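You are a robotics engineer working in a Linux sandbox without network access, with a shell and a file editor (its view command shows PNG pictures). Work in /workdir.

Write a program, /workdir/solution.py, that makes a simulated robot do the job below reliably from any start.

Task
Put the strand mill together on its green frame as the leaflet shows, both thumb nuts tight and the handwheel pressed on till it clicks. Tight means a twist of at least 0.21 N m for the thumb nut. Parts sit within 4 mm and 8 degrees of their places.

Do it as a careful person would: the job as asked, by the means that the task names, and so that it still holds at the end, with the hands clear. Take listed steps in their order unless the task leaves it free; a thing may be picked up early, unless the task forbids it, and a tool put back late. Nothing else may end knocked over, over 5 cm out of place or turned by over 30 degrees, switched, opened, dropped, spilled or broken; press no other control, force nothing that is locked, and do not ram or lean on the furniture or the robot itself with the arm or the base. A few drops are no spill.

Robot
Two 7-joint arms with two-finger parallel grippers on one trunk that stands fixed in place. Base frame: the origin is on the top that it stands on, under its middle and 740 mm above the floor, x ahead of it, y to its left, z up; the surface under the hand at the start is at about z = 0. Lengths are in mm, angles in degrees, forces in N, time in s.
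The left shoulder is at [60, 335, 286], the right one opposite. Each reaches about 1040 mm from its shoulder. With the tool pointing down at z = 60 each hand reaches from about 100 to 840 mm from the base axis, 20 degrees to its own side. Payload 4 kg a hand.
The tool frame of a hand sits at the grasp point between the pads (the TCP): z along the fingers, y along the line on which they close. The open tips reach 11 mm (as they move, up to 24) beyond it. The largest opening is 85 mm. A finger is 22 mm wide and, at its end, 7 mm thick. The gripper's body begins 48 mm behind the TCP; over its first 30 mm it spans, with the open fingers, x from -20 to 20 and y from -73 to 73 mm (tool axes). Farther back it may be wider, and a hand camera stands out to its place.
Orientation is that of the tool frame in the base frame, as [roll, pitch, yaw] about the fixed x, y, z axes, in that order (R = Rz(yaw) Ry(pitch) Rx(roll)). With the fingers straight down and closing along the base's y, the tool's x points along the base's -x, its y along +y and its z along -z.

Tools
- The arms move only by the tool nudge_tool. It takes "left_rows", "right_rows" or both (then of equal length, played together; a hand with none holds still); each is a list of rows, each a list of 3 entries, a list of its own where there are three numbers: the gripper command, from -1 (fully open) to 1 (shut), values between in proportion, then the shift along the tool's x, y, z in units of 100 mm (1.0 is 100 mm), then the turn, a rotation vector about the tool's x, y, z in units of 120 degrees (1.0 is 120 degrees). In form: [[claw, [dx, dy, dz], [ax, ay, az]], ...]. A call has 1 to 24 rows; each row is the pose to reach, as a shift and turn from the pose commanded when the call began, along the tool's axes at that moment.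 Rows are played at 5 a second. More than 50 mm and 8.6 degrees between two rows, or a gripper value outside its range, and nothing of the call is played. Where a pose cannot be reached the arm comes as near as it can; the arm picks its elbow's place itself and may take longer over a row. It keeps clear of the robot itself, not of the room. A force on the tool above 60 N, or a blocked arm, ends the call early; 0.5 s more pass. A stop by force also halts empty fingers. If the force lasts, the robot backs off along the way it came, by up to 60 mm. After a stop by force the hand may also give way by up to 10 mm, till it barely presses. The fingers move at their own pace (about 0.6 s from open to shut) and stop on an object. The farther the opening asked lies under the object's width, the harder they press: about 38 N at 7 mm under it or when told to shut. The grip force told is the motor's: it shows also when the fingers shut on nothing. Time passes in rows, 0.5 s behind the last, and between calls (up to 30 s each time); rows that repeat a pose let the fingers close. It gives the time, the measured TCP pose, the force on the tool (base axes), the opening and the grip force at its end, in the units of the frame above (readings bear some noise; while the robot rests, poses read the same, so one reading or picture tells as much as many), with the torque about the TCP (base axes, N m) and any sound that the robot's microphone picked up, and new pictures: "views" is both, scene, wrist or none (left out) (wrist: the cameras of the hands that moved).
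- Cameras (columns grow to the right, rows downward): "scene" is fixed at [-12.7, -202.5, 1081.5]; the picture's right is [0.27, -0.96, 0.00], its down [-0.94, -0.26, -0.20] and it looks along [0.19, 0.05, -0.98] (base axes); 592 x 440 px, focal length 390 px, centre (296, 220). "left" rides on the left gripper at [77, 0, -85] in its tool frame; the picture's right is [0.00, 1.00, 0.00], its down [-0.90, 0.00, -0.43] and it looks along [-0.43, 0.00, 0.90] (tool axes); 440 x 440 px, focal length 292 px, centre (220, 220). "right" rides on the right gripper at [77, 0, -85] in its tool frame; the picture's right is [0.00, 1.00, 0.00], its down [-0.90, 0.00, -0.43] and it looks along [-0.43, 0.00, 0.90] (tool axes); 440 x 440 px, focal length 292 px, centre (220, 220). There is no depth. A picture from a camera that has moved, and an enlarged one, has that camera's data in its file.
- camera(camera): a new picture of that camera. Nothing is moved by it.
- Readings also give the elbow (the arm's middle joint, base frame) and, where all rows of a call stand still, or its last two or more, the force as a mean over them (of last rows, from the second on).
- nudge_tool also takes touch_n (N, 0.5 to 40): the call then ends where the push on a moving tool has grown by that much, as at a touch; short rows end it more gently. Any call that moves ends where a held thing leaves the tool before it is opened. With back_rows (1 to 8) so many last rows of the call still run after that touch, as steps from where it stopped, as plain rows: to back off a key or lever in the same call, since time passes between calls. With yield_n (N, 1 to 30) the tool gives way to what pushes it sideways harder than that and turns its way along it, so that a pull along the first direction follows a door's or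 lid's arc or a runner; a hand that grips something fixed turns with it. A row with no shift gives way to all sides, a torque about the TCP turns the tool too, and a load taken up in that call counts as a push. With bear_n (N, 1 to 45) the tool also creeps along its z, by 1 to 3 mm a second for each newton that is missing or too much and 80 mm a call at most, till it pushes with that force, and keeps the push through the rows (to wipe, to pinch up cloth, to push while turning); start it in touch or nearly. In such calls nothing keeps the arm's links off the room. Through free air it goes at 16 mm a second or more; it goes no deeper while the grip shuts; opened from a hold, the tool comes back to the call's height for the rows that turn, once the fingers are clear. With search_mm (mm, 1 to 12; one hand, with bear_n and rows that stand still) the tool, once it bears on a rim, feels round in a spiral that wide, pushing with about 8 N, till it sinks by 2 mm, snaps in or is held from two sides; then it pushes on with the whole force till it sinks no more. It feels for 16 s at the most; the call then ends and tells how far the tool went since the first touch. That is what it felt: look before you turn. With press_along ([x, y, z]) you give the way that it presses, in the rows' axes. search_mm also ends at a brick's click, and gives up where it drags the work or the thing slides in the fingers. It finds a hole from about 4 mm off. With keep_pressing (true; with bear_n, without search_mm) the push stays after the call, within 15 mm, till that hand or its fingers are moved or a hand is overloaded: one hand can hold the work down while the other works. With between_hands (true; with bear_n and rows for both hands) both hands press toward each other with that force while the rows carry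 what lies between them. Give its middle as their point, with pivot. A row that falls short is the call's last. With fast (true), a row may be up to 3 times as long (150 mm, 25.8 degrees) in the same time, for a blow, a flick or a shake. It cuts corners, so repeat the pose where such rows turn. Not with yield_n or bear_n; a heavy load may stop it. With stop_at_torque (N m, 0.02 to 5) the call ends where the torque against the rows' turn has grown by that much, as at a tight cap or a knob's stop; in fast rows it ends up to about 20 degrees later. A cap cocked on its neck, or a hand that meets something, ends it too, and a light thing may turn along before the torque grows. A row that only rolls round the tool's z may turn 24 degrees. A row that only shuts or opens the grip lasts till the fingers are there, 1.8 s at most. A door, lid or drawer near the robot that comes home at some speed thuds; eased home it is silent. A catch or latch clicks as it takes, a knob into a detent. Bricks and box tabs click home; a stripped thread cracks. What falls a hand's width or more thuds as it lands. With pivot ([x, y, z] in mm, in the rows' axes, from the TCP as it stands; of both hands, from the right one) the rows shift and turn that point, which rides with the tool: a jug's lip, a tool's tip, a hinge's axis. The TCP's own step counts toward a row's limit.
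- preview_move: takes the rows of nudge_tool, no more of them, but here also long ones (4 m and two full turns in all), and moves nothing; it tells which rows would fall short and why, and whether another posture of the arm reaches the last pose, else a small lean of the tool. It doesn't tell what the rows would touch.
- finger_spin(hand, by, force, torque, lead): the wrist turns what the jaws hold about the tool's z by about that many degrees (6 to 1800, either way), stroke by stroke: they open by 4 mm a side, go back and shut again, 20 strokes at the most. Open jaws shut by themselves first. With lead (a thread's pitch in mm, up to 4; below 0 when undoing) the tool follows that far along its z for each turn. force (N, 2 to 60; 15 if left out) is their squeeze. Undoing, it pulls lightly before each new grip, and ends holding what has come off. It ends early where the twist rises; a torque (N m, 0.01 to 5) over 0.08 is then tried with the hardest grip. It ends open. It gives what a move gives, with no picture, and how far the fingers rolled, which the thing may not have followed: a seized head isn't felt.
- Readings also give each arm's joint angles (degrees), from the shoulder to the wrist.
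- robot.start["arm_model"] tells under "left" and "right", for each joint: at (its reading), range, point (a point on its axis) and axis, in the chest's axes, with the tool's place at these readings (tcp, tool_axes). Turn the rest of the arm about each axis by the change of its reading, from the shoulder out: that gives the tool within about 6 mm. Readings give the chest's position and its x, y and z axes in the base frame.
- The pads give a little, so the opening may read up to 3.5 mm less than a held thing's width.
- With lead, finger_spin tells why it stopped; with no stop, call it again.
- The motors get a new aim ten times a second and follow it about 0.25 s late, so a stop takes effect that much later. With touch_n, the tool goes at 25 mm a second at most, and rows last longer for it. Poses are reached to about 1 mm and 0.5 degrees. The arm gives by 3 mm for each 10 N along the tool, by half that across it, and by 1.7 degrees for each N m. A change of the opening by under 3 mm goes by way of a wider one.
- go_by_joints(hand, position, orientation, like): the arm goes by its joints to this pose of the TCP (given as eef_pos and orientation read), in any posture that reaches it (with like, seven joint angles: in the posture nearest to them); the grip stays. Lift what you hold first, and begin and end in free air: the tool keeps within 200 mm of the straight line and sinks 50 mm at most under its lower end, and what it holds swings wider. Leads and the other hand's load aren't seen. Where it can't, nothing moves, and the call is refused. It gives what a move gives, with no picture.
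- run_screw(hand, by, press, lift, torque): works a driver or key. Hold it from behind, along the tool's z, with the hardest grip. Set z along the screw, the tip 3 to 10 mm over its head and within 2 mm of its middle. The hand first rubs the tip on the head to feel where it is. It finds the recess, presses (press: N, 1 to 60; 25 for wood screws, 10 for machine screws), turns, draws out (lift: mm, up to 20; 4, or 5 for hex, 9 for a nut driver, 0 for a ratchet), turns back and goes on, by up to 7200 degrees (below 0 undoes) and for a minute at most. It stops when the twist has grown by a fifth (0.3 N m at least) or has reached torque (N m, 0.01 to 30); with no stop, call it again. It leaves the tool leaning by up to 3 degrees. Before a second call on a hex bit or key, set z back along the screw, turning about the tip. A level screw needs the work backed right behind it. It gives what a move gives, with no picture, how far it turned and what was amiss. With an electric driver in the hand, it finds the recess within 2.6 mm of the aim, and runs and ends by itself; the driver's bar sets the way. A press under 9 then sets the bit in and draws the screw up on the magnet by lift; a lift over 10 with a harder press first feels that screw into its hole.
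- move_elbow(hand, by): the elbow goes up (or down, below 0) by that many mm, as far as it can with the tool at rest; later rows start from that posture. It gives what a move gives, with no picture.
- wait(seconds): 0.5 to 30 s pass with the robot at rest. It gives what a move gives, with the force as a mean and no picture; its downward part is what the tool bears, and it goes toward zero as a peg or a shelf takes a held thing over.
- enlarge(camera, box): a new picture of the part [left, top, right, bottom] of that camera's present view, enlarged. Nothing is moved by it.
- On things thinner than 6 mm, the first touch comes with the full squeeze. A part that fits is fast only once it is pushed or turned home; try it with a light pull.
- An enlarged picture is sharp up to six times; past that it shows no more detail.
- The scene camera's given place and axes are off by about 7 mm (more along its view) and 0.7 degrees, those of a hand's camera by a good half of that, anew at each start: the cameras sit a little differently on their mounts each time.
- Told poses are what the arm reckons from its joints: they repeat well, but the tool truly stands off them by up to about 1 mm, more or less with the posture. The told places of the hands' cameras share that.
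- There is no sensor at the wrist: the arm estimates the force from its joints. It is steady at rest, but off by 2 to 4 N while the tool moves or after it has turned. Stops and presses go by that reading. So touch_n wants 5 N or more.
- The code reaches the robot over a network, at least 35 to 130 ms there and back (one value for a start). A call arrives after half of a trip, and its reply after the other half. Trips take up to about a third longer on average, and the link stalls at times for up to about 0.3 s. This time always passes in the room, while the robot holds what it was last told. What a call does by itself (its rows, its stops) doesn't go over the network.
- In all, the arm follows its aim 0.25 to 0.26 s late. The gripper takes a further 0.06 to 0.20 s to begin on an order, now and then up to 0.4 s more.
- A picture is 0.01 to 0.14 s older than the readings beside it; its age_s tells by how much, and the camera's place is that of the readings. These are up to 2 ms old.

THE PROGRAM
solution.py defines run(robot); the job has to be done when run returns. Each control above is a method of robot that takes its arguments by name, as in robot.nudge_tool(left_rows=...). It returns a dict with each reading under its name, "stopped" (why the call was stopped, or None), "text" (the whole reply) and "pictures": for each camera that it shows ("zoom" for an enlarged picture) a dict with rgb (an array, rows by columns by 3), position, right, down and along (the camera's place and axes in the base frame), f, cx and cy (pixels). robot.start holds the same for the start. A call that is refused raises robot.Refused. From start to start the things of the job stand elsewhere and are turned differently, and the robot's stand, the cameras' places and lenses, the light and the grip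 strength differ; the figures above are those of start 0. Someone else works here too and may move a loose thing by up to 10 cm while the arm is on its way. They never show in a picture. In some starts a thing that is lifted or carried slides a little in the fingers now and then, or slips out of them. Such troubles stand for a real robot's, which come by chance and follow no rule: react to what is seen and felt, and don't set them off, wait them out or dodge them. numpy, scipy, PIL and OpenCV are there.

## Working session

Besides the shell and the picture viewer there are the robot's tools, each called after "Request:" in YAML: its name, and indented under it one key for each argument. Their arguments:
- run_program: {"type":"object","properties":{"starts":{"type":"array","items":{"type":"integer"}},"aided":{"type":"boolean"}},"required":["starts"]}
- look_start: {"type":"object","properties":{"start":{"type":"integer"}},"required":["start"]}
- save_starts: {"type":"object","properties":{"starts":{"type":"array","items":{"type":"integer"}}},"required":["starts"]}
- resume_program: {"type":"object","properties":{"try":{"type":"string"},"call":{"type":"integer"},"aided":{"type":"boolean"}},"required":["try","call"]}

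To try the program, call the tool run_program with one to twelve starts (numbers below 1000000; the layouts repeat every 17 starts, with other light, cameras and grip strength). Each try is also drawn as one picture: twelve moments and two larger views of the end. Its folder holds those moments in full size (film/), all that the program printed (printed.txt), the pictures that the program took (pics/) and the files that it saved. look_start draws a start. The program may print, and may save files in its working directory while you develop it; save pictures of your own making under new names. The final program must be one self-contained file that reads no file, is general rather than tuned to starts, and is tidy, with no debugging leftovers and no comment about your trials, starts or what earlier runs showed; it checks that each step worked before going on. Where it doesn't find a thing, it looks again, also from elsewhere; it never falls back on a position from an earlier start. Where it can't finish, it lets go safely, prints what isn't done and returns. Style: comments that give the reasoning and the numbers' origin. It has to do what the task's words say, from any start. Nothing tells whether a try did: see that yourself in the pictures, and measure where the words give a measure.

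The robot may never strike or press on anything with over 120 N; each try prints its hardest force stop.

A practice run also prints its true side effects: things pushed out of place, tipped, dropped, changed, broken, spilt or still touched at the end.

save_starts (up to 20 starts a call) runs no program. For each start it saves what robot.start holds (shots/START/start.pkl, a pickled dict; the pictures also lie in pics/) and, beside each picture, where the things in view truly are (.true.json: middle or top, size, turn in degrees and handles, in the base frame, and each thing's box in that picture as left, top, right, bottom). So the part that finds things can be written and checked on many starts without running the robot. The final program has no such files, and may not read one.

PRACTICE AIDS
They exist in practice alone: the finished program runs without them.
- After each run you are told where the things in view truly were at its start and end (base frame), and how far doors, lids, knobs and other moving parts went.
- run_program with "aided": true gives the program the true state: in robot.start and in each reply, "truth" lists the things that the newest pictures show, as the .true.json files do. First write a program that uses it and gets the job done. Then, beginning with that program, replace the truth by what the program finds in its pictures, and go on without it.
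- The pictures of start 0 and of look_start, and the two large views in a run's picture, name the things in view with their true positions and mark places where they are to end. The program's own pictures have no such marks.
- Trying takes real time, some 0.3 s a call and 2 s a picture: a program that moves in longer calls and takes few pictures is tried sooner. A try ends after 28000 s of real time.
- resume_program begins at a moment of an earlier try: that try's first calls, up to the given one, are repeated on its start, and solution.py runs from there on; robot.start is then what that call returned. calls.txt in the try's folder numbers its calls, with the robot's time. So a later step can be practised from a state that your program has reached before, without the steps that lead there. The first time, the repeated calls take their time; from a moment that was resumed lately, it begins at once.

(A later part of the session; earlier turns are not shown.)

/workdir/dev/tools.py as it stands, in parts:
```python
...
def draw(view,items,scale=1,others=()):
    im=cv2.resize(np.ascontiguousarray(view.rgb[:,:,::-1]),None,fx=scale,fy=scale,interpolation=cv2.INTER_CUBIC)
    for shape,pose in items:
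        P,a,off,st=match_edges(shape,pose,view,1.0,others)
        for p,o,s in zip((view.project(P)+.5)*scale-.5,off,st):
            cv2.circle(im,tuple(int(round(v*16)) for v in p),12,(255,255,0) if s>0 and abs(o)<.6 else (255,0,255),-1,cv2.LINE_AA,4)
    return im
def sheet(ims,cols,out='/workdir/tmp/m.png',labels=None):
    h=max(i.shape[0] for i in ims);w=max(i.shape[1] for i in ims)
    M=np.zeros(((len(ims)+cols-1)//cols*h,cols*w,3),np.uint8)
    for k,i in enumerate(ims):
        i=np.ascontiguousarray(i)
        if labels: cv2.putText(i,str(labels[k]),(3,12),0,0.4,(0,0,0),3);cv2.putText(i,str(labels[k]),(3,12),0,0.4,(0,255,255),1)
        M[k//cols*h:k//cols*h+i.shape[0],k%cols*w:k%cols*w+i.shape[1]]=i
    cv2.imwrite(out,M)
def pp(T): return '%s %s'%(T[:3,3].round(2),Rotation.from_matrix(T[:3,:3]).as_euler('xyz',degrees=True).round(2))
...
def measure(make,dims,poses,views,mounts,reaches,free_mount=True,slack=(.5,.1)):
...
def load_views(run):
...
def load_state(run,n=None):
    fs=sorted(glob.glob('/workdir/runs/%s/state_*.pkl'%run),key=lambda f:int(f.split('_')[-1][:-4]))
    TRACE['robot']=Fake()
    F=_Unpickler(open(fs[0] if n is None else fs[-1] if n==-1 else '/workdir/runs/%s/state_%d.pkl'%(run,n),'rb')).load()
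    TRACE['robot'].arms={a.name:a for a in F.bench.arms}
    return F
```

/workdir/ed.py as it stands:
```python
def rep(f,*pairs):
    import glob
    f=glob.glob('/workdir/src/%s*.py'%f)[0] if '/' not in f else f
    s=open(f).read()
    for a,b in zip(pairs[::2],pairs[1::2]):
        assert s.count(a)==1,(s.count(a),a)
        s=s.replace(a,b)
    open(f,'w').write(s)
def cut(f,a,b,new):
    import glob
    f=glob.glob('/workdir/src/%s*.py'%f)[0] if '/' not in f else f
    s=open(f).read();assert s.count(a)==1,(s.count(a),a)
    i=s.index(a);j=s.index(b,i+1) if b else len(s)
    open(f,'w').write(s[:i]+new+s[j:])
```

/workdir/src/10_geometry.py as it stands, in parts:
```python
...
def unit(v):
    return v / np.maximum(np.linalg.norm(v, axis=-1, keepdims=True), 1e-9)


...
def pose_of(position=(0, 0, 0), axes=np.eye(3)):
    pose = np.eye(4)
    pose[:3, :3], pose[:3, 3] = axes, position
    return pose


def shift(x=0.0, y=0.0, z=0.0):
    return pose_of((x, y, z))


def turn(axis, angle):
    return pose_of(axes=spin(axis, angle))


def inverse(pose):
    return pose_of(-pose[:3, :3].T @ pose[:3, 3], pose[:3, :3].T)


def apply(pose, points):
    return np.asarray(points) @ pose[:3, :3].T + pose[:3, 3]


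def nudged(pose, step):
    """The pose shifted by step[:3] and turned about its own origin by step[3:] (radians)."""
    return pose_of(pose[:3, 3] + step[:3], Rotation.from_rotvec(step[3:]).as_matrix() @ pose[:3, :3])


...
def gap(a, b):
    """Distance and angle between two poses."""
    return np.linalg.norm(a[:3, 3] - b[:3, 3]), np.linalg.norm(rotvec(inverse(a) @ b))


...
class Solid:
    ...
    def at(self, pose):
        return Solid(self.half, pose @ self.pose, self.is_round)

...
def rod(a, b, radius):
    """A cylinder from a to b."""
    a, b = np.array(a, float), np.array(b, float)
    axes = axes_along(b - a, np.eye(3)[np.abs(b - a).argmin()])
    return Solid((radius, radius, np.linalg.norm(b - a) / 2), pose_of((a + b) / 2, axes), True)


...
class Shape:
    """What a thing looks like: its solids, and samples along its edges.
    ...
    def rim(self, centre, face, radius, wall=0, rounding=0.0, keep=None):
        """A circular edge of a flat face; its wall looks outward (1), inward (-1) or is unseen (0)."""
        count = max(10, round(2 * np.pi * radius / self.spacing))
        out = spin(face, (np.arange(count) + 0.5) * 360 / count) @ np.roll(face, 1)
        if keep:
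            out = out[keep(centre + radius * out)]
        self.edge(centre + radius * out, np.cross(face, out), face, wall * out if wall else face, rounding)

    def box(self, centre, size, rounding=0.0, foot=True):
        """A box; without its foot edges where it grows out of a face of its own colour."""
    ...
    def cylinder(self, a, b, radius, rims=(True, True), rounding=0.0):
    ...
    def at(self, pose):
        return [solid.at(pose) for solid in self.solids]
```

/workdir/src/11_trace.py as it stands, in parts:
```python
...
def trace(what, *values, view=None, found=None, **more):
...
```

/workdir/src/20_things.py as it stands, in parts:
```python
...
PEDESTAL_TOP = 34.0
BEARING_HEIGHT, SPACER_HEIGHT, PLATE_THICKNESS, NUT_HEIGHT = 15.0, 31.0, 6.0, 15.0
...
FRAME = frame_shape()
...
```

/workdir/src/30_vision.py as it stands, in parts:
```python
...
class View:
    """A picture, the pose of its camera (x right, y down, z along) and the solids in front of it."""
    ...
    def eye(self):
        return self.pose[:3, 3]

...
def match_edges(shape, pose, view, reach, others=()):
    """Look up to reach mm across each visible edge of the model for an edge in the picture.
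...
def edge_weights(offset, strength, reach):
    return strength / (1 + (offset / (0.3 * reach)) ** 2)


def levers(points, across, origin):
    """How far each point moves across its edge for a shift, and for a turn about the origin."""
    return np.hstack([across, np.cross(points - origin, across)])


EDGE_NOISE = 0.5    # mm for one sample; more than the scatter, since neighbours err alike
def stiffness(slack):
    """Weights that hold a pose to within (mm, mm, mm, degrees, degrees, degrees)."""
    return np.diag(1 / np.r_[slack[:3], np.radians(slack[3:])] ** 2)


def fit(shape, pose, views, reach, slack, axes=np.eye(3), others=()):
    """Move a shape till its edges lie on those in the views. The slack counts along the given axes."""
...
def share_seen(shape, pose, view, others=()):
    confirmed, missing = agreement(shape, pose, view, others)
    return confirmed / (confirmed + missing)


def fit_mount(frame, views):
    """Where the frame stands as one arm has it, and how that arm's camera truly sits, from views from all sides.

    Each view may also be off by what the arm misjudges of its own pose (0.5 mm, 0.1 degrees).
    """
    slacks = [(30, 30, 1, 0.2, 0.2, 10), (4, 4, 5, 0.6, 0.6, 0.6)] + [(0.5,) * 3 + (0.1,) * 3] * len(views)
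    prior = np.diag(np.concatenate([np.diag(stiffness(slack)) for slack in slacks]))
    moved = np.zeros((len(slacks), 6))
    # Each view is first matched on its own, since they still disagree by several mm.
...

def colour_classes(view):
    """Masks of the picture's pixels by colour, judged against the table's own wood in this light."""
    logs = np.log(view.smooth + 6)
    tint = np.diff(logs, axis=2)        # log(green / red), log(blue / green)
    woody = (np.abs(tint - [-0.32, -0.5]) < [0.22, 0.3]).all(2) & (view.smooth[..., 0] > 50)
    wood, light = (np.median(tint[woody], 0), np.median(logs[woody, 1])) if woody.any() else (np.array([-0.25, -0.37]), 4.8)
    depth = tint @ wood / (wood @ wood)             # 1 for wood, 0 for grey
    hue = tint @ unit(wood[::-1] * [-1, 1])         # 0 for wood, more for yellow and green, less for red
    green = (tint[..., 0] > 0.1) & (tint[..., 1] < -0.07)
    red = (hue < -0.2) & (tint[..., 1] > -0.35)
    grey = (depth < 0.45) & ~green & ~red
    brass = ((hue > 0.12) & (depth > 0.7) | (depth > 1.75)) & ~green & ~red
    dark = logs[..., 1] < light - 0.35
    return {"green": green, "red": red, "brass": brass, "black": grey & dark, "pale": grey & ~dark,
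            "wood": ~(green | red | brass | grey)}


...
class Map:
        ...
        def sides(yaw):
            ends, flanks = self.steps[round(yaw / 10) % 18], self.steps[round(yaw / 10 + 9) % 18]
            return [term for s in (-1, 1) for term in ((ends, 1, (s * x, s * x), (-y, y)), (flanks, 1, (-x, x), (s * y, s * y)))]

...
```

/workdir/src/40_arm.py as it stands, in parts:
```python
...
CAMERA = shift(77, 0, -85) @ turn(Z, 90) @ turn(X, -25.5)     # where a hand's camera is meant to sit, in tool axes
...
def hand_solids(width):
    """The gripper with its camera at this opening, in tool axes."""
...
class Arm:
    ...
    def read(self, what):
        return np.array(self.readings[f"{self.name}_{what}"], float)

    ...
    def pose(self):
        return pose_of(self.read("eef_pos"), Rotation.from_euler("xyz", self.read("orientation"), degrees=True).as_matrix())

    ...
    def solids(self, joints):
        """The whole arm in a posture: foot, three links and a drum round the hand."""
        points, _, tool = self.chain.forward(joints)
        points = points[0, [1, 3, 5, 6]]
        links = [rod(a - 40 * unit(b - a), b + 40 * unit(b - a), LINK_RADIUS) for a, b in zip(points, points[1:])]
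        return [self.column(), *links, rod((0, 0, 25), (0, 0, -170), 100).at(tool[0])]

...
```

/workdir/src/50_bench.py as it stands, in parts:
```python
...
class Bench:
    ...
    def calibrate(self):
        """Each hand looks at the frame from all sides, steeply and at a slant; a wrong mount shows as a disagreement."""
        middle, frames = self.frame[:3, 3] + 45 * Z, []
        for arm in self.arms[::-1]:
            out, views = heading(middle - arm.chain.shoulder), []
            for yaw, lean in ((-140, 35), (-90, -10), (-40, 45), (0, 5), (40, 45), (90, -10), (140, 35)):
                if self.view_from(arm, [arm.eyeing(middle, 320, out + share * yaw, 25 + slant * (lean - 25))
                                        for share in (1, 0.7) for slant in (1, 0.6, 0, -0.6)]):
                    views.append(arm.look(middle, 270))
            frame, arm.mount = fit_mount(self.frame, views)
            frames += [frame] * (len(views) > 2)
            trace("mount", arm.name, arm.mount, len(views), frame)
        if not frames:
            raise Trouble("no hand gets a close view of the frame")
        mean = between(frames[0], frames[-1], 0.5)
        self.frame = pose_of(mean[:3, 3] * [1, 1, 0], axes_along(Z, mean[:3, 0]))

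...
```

View /workdir/tmp/m.png

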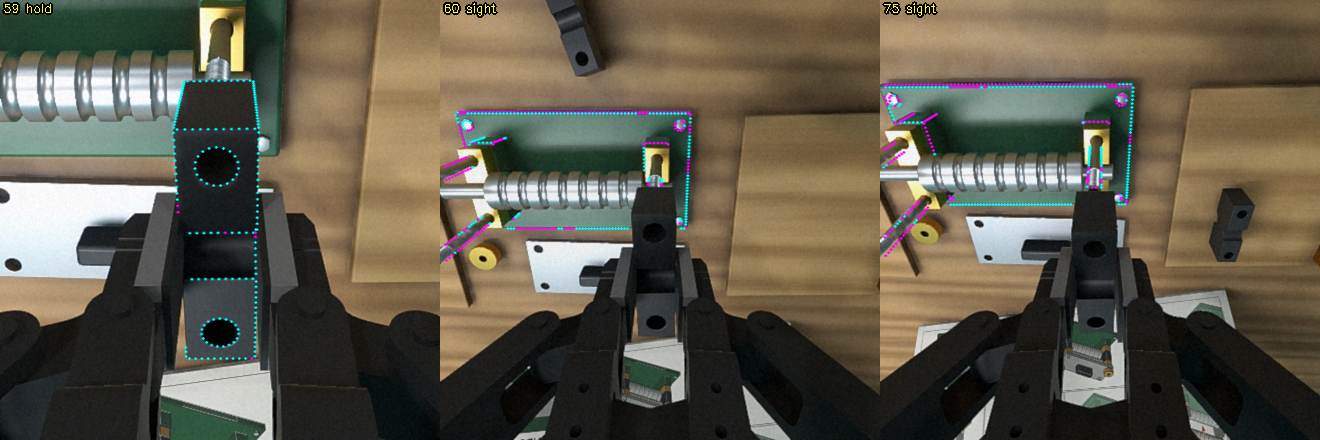

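```bash
cd /workdir && ls runs/024_start5/pics | grep png | head -30 | tr '\n' ' '; cat runs/024_start5/pics/$(ls runs/024_start5/pics | grep json | sed -n 12p); sed -n 1,50p runs/024_start5/calls.txt | awk '{printf "%s:%s ", $1,$4}'
```

```text
000_left.png 000_right.png 000_scene.png 009_left.png 012_left.png 014_left.png 020_right.png 023_right.png 025_right.png 028_zoom.png 030_zoom.png 033_zoom.png 035_zoom.png 038_zoom.png 041_zoom.png 043_zoom.png 050_zoom.png 053_zoom.png 056_zoom.png 058_zoom.png 061_zoom.png 064_zoom.png 066_zoom.png 069_left.png 070_zoom.png 071_zoom.png 072_zoom.png 073_zoom.png 074_zoom.png 075_zoom.png {"position": [431.0, 102.2, 271.3], "right": [0.4053, -0.9142, 0.0032], "down": [-0.6474, -0.2845, 0.7071], "along": [-0.6455, -0.2887, -0.7071], "f": 519.9, "cx": 220.0, "cy": 219.1, "age_s": 0.093}1:nudge_tool 2:nudge_tool 3:go_by_joints 4:go_by_joints 5:go_by_joints 6:go_by_joints 7:camera 8:go_by_joints 9:camera 10:go_by_joints 11:camera 12:go_by_joints 13:go_by_joints 14:go_by_joints 15:camera 16:go_by_joints 17:camera 18:go_by_joints 19:camera 20:go_by_joints 21:enlarge 22:go_by_joints 23:enlarge 24:go_by_joints 25:enlarge 26:go_by_joints 27:enlarge 28:go_by_joints 29:enlarge 30:go_by_joints 31:enlarge 32:go_by_joints 33:enlarge 34:go_by_joints 35:go_by_joints 36:go_by_joints 37:go_by_joints 38:enlarge 39:go_by_joints 40:enlarge 41:go_by_joints 42:enlarge 43:go_by_joints 44:enlarge 45:go_by_joints 46:enlarge 47:go_by_joints 48:enlarge 49:go_by_joints 50:enlarge 
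```

```bash
cd /workdir && cat >> dev/tools.py <<'E'
def pic_view(f):
    d=json.load(open(f[:-4]+'.json'));d['rgb']=cv2.imread(f)[:,:,::-1].copy()
    told=pose_of(d['position'],Rotation.from_matrix(np.column_stack([d['right'],d['down'],d['along']])).as_matrix())
    tool=told@inverse(CAMERA)
    return View(d,told,np.eye(4),[s.at(tool) for s in hand_solids(85) if s.pose[2,3]>-85])
def calib_views(run):
    fs=sorted(glob.glob('/workdir/runs/%s/pics/*.png'%run));z=[i for i,f in enumerate(fs) if 'zoom' in f]
    n=next(k for k in range(1,len(z)) if z[k]!=z[k-1]+1)
    return [pic_view(fs[i]) for i in z[:n]]
E
cat > tmp/a.py <<'E'
exec(open('/workdir/dev/tools.py').read())
V=calib_views('024_start5');print(len(V))
import re
fr=[l for l in open('/workdir/runs/024_start5/trace.txt') if l.startswith('frame')][0];print(fr)
x=[float(a) for a in re.findall(r'-?\d+\.\d',fr)]
ims=[]
for f0 in (shift(*x[:3])@turn(Z,x[5]),shift(220,10,0)):
  for vs in (V[:7],V[7:]):
    for v in vs:
        v.pose=v.told
        own=fit(FRAME,f0,[v],10,(8,8,8,.7,.7,3));print(pp(own),round(share_seen(FRAME,own,v),2))
        ims.append(draw(v,[(FRAME,own)]))
    fr,m=fit_mount(f0,vs);print('=>',pp(fr),pp(m))
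sheet(ims[:6],3)
E
python3 tmp/a.py
```

```text
14
frame <225.0 9.0 0.0 | 0.0 0.0 0.0> 0.66 (cpu 5)

[220.44  13.94  -7.63] [-0.19 -0.01  0.19] 0.91
[223.18   9.97  -6.7 ] [-0.33  0.17 -0.01] 0.83
[215.77  10.25  -6.22] [-0.05 -0.08 -0.15] 0.79
[219.3   12.79  -6.64] [ 0.13 -0.1   0.14] 0.89
[225.8    7.12  -5.37] [ 0.87  0.23 -0.93] 0.43
[216.19  11.14  -6.59] [ 0.28  0.77 -0.03] 0.84
[225.06  10.39  -6.14] [-0.22 -1.23  0.07] 0.55
=> [221.58  10.85   1.39] [-0.01 -0.12 -0.54] [ 1.65  1.2  -8.73] [-0.1  -0.17  0.44]
[218.4   12.77   7.12] [-0.03 -1.54 -0.62] 0.41
[220.47   8.9    3.49] [0.48 1.11 0.65] 0.44
[219.62   8.69  -4.78] [ 0.06 -0.03  0.31] 0.78
[222.08   5.85   2.13] [0.02 0.15 0.29] 0.91
[224.98   8.05  -2.08] [ 0.05 -0.2   0.15] 0.91
[224.81  12.77   0.18] [ 0.61 -0.13  0.59] 0.78
[221.49  15.14  -1.71] [0.13 0.02 0.27] 0.85
=> [221.18  11.38  -1.13] [ 0.22 -0.08  0.21] [-0.23  3.18  3.25] [ 0.04  0.   -0.  ]
[220.43  13.91  -7.55] [-0.2  0.   0.2] 0.91
[220.91  10.22  -6.04] [-0.1   1.45  0.21] 0.74
[215.13  10.04  -6.53] [-0.02 -0.36  0.23] 0.91
[219.3   12.78  -6.7 ] [ 0.08 -0.2   0.12] 0.89
[219.57   5.16  -7.62] [0.32 0.05 0.07] 0.79
[216.26  11.14  -6.48] [ 0.2  -0.02  0.02] 0.94
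[222.41  10.62  -7.23] [-0.05  0.68  0.22] 0.84
=> [219.57  10.55   3.12] [ 0.01  0.24 -0.22] [  3.42   2.2  -10.25] [-0.09 -0.37  0.28]
[216.53  12.24  -1.59] [-0.44 -0.11 -0.1 ] 0.62
[216.75   8.81   3.53] [ 0.02 -0.05  0.26] 0.92
[219.62   8.74  -4.85] [ 0.08 -0.11  0.29] 0.77
[222.08   5.85   2.13] [0.03 0.15 0.29] 0.91
[224.97   8.05  -2.08] [ 0.05 -0.2   0.15] 0.91
[221.89  11.56   4.17] [-0.01  1.11  0.05] 0.69
[221.48  15.15  -1.7 ] [0.13 0.03 0.27] 0.86
=> [220.4   10.85   1.61] [0.   0.11 0.24] [-1.09  5.85  0.33] [0.14 0.13 0.  ]
```

View /workdir/tmp/m.png

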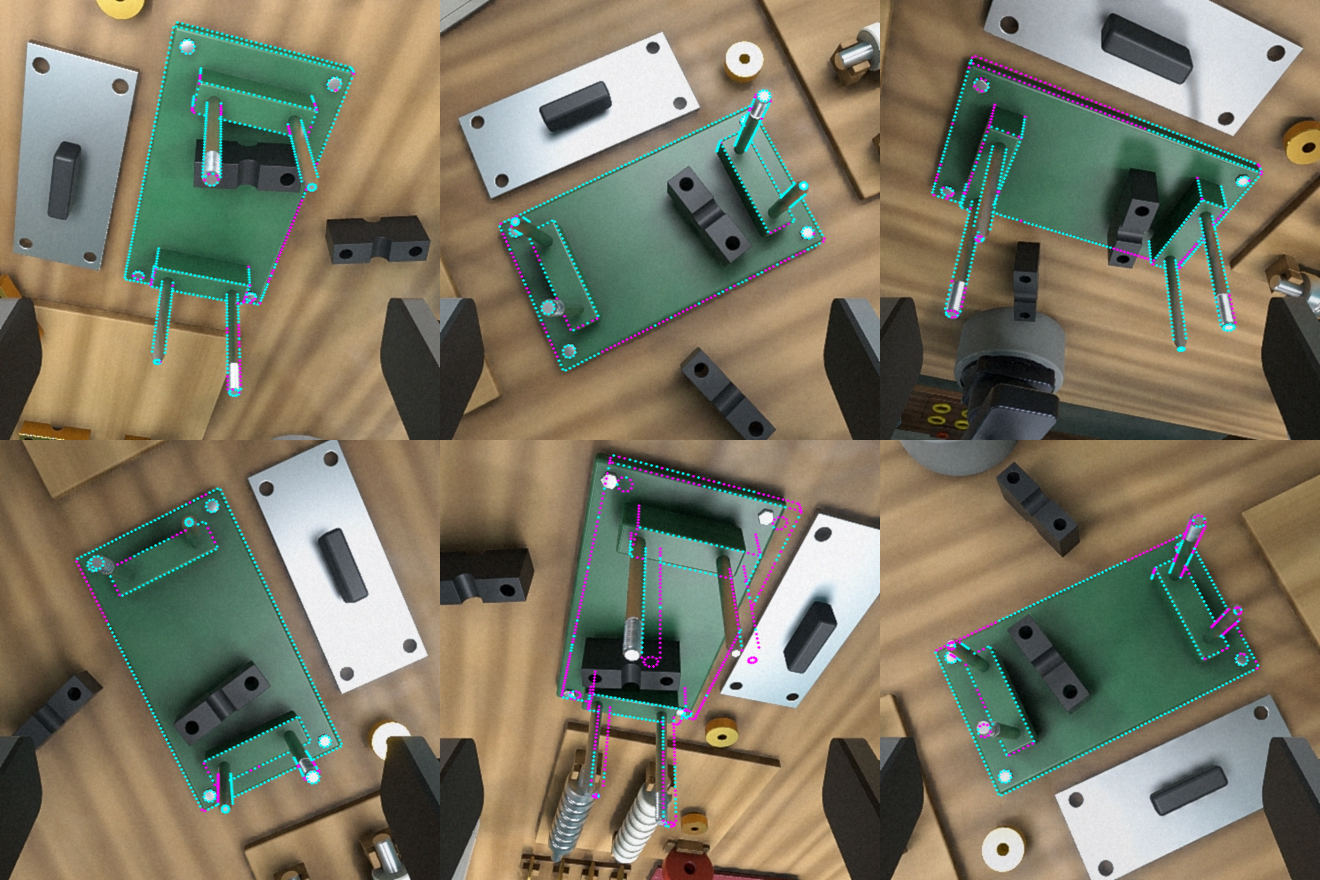

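```bash
cd /workdir && cat > tmp/p.py <<'E'
import sys; sys.path.insert(0,'/workdir')
from ed import *
cut('30','def fit_mount(','def colour_classes','''def frame_planes(frame, view, reach):
    """The frame's edge points that a view shows, the planes through the eye on which it has them, and their weights.

    The frame has many parallel edges that a fit may mix up, so it starts from several places within reach.
    """
    starts = [pose_of(view.pose[:3, :2] @ offset) @ frame for offset in itertools.product((-reach, 0, reach), repeat=2)]
    fits = [fit(FRAME, start, [view], reach, (reach,) * 3 + (reach / 15,) * 2 + (reach / 3,)) for start in starts]
    share, own = max(((share_seen(FRAME, pose, view), pose) for pose in fits), key=lambda match: match[0])
    points, across, offset, strength = match_edges(FRAME, own, view, 1.0)
    sight = points - view.eye
    planes = unit(across - offset[:, None] * sight / (sight ** 2).sum(1, keepdims=True))
    weight = edge_weights(offset, strength, 1.0) / EDGE_NOISE ** 2 * (share > 0.6)
    return apply(inverse(own), points), planes @ view.pose[:3, :3], weight


def fit_mount(frame, views):
    """Where the frame stands as one arm has it, and how that arm's camera truly sits, from views from all sides.

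    Each view may also be off by what the arm misjudges of its own pose (0.5 mm, 0.1 degrees).
    """
    slacks = [(30, 30, 0.3, 0.1, 0.1, 10), (4, 4, 5, 0.6, 0.6, 0.6)] + [(0.5,) * 3 + (0.1,) * 3] * len(views)
    prior = np.diag(np.concatenate([np.diag(stiffness(slack)) for slack in slacks]))
    moved = np.zeros((len(slacks), 6))
    for reach in (6, 3, 1.5):
        normal, pull = prior.copy(), -prior @ moved.ravel()
        for k, view in enumerate(views, 2):
            view.pose = view.told @ nudged(np.eye(4), moved[1])
            points, planes, weight = frame_planes(nudged(frame, moved[0]), view, reach)
            camera = nudged(view.pose, moved[k])
            points, across = apply(nudged(frame, moved[0]), points), planes @ camera[:3, :3].T
            rates = np.zeros((len(points), len(slacks), 6))
            rates[:, 0] = levers(points, across, frame[:3, 3])
            rates[:, k] = -levers(points, across, camera[:3, 3])
            rates[:, 1] = rates[:, k] @ np.kron(np.eye(2), camera[:3, :3])
            rates = rates.reshape(len(points), moved.size)
            normal += rates.T @ (rates * weight[:, None])
            pull += rates.T @ (weight * ((camera[:3, 3] - points) * across).sum(1))
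        moved += np.linalg.solve(normal, pull).reshape(-1, 6)
    return nudged(frame, moved[0]), nudged(np.eye(4), moved[1])


''')
rep('50','trace("mount", arm.name, arm.mount, len(views), frame)','trace("mount", arm.name, arm.mount, frame, [share_seen(FRAME, fit(FRAME, frame, [view], 1, (1, 1, 1, .1, .1, .1)), view) for view in views])')
E
python3 tmp/p.py; cat > tmp/a.py <<'E'
exec(open('/workdir/dev/tools.py').read())
import re
out={}
for run in ['024_start%d'%k for k in (0,1,2,3,5,7)]:
  V=calib_views(run)
  fr=[l for l in open('/workdir/runs/%s/trace.txt'%run) if l.startswith('frame')][0]
  x=[float(a) for a in re.findall(r'-?\d+\.\d',fr)];print(run,len(V),fr.strip())
  f0=shift(*x[:3])@turn(Z,x[5]);ms={}
  for h,vs in (('right',V[:7]),('left',V[7:])):
    t=time.time();fr,m=fit_mount(f0,vs);ms[h]=m
    print('=>',pp(fr),pp(m),np.array([share_seen(FRAME,fit(FRAME,fr,[v],1,(1,1,1,.1,.1,.1)),v) for v in vs]),round(time.time()-t))
  out[run]=(fr,ms)
pickle.dump(out,open('tmp/cal.pkl','wb'))
E
python3 tmp/a.py
```

```text
024_start0 14 frame <270.0 -90.0 0.0 | 0.0 0.0 0.0> 0.70 (cpu 4)
=> [269.32 -90.65   0.29] [-0.11  0.11 -0.05] [ 3.77  1.26 -0.8 ] [ 0.08 -0.15  0.27] [0.9  0.81 0.89 0.88 0.88 0.87 0.9 ] 13
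=> [270.64 -89.94  -0.12] [-0.03 -0.03  0.34] [-0.6   0.37  5.4 ] [-0.45  0.16 -0.08] [0.88 0.89 0.82 0.93 0.88 0.82 0.87] 13
024_start1 14 frame <222.0 108.0 0.0 | 0.0 0.0 0.0> 0.64 (cpu 5)
=> [220.7  108.62   0.34] [-0.17  0.09 -0.02] [ 0.22 -1.66 -3.43] [ 0.   -0.37 -0.09] [0.87 0.77 0.91 0.94 0.75 0.91 0.82] 12
=> [219.77 109.4    0.01] [-0.03  0.11  0.24] [-0.35  2.28  3.99] [-0.3   0.05  0.04] [0.79 0.93 0.86 0.9  0.88 0.87 0.83] 12
024_start2 14 frame <270.0 108.0 0.0 | 0.0 0.0 0.0> 0.68 (cpu 5)
=> [269.37 109.06   0.38] [-0.09  0.12 -0.08] [ 0.47 -0.08  2.8 ] [-0.11 -0.11  0.38] [0.86 0.8  0.89 0.9  0.83 0.9  0.87] 12
=> [269.47 109.67   0.13] [-0.1   0.16  0.17] [-3.43 -1.61 -1.89] [0.04 0.18 0.08] [0.89 0.92 0.86 0.9  0.92 0.86 0.84] 12
024_start3 14 frame <219.0 -141.0 0.0 | 0.0 0.0 0.0> 0.72 (cpu 5)
=> [ 220.06 -141.04    0.35] [-0.04  0.1  -0.08] [ 0.23 -1.44  3.57] [-0.08 -0.34 -0.02] [0.89 0.83 0.91 0.92 0.88 0.89 0.89] 11
=> [ 219.8  -139.88    0.04] [0.02 0.02 0.11] [ 0.04  1.21 -1.21] [ 0.07 -0.35  0.32] [0.71 0.89 0.76 0.87 0.88 0.78 0.86] 12
024_start5 14 frame <225.0 9.0 0.0 | 0.0 0.0 0.0> 0.66 (cpu 5)
=> [219.85  10.46   0.43] [-0.06  0.05 -0.15] [ 2.96  0.4  -8.13] [-0.27 -0.28  0.19] [0.9  0.8  0.91 0.91 0.79 0.94 0.85] 11
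=> [220.55  10.34   0.02] [-0.    0.03  0.15] [-0.52  4.72  1.48] [-0.04  0.05  0.19] [0.72 0.92 0.84 0.93 0.9  0.8  0.86] 11
024_start7 14 frame <267.0 -90.0 0.0 | 0.0 0.0 0.0> 0.64 (cpu 5)
=> [268.46 -90.66   0.29] [-0.11  0.2  -0.18] [ 1.31 -1.91 -5.43] [-0.19 -0.3   0.01] [0.84 0.77 0.9  0.89 0.89 0.86 0.81] 11
=> [269.06 -90.59   0.11] [-0.13  0.13  0.03] [-1.95 -1.63 -6.21] [-0.04  0.13 -0.26] [0.77 0.9  0.8  0.9  0.88 0.81 0.9 ] 11
```

```bash
cd /workdir && cat > tmp/a.py <<'E'
exec(open('/workdir/dev/tools.py').read())
cal=pickle.load(open('tmp/cal.pkl','rb'))
def make(bx,by,b0,b1,px,py,p1,X_,Y_,t1,t2,r,ox,oy,oz,orad):
    shape = Shape(3.0)
    shape.box((0, 0, (b0+b1)/2), (bx,by, b1-b0), 1.5)
    for side in (-1, 1):
        y = side * Y_
        shape.box((0, side*70, (10+p1)/2), (px, py, p1-10), 1.3, foot=False)
        for x, top, taper, tip in ((-side * X_, t1, 1, 3.0), (side * X_, t2, 6, 1.8)):
            shape.cylinder((x, y, PEDESTAL_TOP), (x, y, top - taper), r, (False, False))
            shape.solids.append(rod((x, y, top - taper), (x, y, top), tip))
            shape.rim(np.array([x, y, top]), Z, tip)
        for x in (-ox, ox):
            shape.rim(np.array([x, side * oy, oz]), Z, orad)
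    return shape
d0=dict(bx=110,by=198.5,b0=.8,b1=10,px=70,py=19.5,p1=33.6,X_=24,Y_=70,t1=120,t2=107,r=3.95,ox=45,oy=90,oz=12.2,orad=4.05)
for run in ('024_start0','024_start2','024_start5'):
    V=calib_views(run);fr,ms=cal[run]
    d,p,m,sl=measure(make,d0,[fr],[(v,'right' if i<7 else 'left',0) for i,v in enumerate(V)],dict(ms),[2,1.5,1,1,1])
    print(sl.std(0))
E
python3 tmp/a.py
```

```text
res [0.17 0.17 0.13 0.2  0.18 0.18 0.16 0.12 0.18 0.16 0.16 0.13 0.17 0.17]
{'bx': 109.16, 'by': 198.87, 'b0': 0.62, 'b1': 10.08, 'px': 69.65, 'py': 19.33, 'p1': 33.76, 'X_': 24.01, 'Y_': 69.97, 't1': 120.46, 't2': 107.42, 'r': 3.9, 'ox': 44.99, 'oy': 89.91, 'oz': 12.63, 'orad': 4.0}
[270.02 -90.24   0.04] [-0.09 -0.06  0.08]
[0.39 0.26 0.37 0.03 0.05 0.04]
res [0.17 0.12 0.14 0.14 0.14 0.17 0.18 0.17 0.14 0.15 0.17 0.12 0.16 0.14]
{'bx': 109.24, 'by': 198.82, 'b0': 0.67, 'b1': 9.99, 'px': 69.69, 'py': 19.25, 'p1': 33.69, 'X_': 24.01, 'Y_': 69.96, 't1': 120.33, 't2': 107.3, 'r': 3.89, 'ox': 44.96, 'oy': 89.86, 'oz': 12.52, 'orad': 3.99}
[269.44 109.42   0.58] [-0.1   0.05  0.02]
[0.22 0.25 0.2  0.03 0.06 0.04]
res [0.18 0.18 0.13 0.28 0.25 0.2  0.17 0.18 0.23 0.16 0.18 0.19 0.25 0.22]
{'bx': 109.09, 'by': 198.75, 'b0': 0.91, 'b1': 10.13, 'px': 69.64, 'py': 19.41, 'p1': 33.81, 'X_': 24.02, 'Y_': 69.96, 't1': 120.54, 't2': 107.47, 'r': 3.83, 'ox': 44.99, 'oy': 89.87, 'oz': 12.66, 'orad': 4.04}
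[220.2   10.38   0.57] [-0.02 -0.06  0.  ]
[0.3  0.28 0.3  0.04 0.06 0.04]
```

```bash
cd /workdir && cat > tmp/b.py <<'E'
exec(open('/workdir/dev/tools.py').read())
V=load_views('024_start7')
ims=[]
for n in (33,34,22,23):
    v=V[n]['view'];ims.append(cv2.resize(v.rgb[110:330,100:320,::-1],None,fx=2,fy=2,interpolation=cv2.INTER_CUBIC))
sheet(ims,4)
E
python3 tmp/b.py; ls runs/006_start9 runs/007_start10 | head -30
```

```text
runs/006_start9:
calls.txt
film
film.png
log.pkl
pics
printed.txt
solution.py

runs/007_start10:
bench.pkl
calls.txt
film
film.png
pics
printed.txt
solution.py
trace.txt
views.pkl
```

View /workdir/tmp/m.png

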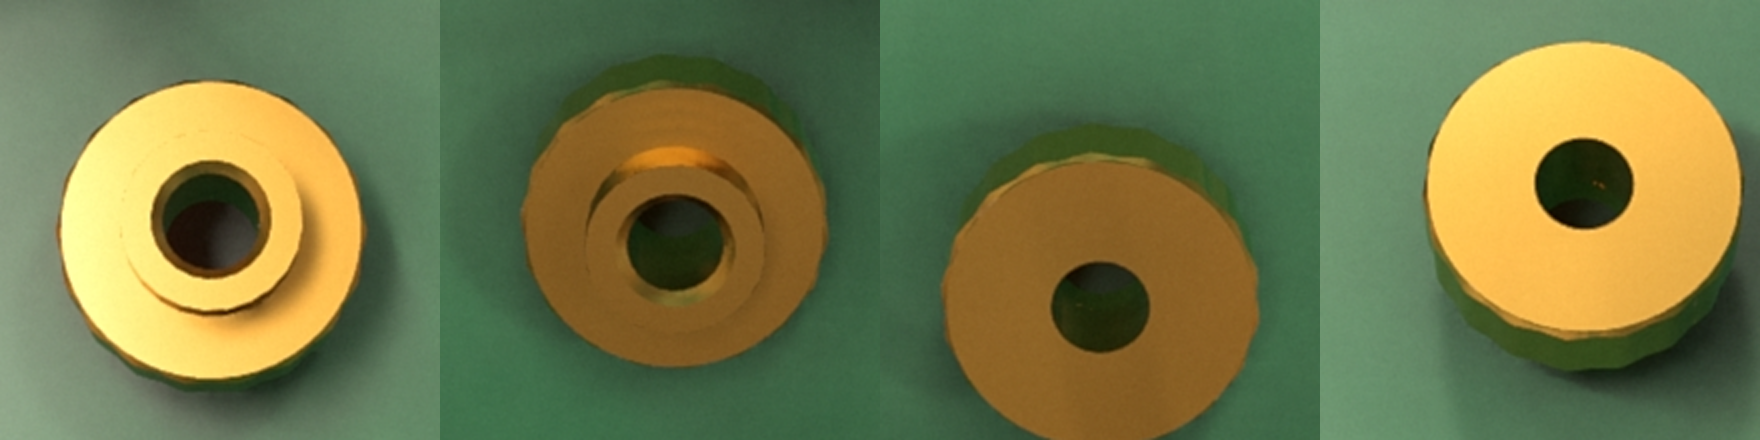

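```bash
cd /workdir && cat > tmp/b.py <<'E'
exec(open('/workdir/dev/tools.py').read())
cal=pickle.load(open('tmp/cal.pkl','rb'))
V=load_views('024_start7');ms=cal['024_start7'][1]
F=load_state('024_start7');old={a.name:a.mount for a in F.bench.arms}
def hand(v): return min(old,key=lambda h:gap(v.told@old[h],v.pose)[0])
def make(R,h,rb,rt,rc):
    shape = Shape(1.3)
    shape.cylinder((0, 0, -h), (0, 0, 0), R, rounding=0.7)
    shape.cylinder((0, 0, -NUT_HEIGHT), (0, 0, -h), rb, (True, False))
    shape.rim(np.zeros(3), Z, rt)
    shape.rim(-NUT_HEIGHT * Z, -Z, rc)
    return shape
d0=dict(R=13.9,h=10,rb=8.1,rt=4.4,rc=5.4)
vs=[(V[n]['view'],hand(V[n]['view']),k) for k,ns in enumerate(((29,31,32,33,34,35),(22,23,24,25))) for n in ns]
p0=[shift(281.5,-109.5,10)@turn(X,180),shift(289.2,-71,25)]
d,p,m,sl=measure(make,d0,p0,vs,dict(ms),[3,3,2,1.5,1,1,.7,.7],free_mount=False,slack=(.5,.05))
print(sl)
sheet([draw(v,[(make(**d),p[k])],2)[220:660,200:640] for v,h,k in vs],5)
E
python3 tmp/b.py
```

```text
res [0.1  0.09 0.06 0.06 0.06 0.06 0.07 0.05 0.03 0.04]
{'R': 13.67, 'h': 10.27, 'rb': 7.91, 'rt': 4.27, 'rc': 5.26}
[ 281.18 -109.     10.87] [179.96  -0.19   5.14]
[289.33 -70.8   26.08] [-0.16  0.04 -2.24]
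[[ 0.56  0.57  0.07  0.05 -0.05  0.  ]
 [ 0.41  0.2  -0.17  0.02 -0.04 -0.  ]
 [ 0.21  0.08 -0.15  0.   -0.01 -0.  ]
 [-0.67 -0.46  0.18 -0.02  0.03 -0.  ]
 [-0.09 -0.06 -0.08 -0.    0.    0.  ]
 [-0.42 -0.34  0.15 -0.01  0.02 -0.  ]
 [ 0.33  0.16 -0.2   0.   -0.01 -0.01]
 [-0.64 -0.06  0.12 -0.    0.02 -0.  ]
 [ 0.25  0.13 -0.01  0.   -0.01  0.  ]
 [ 0.06 -0.23  0.08 -0.01 -0.    0.  ]]
```

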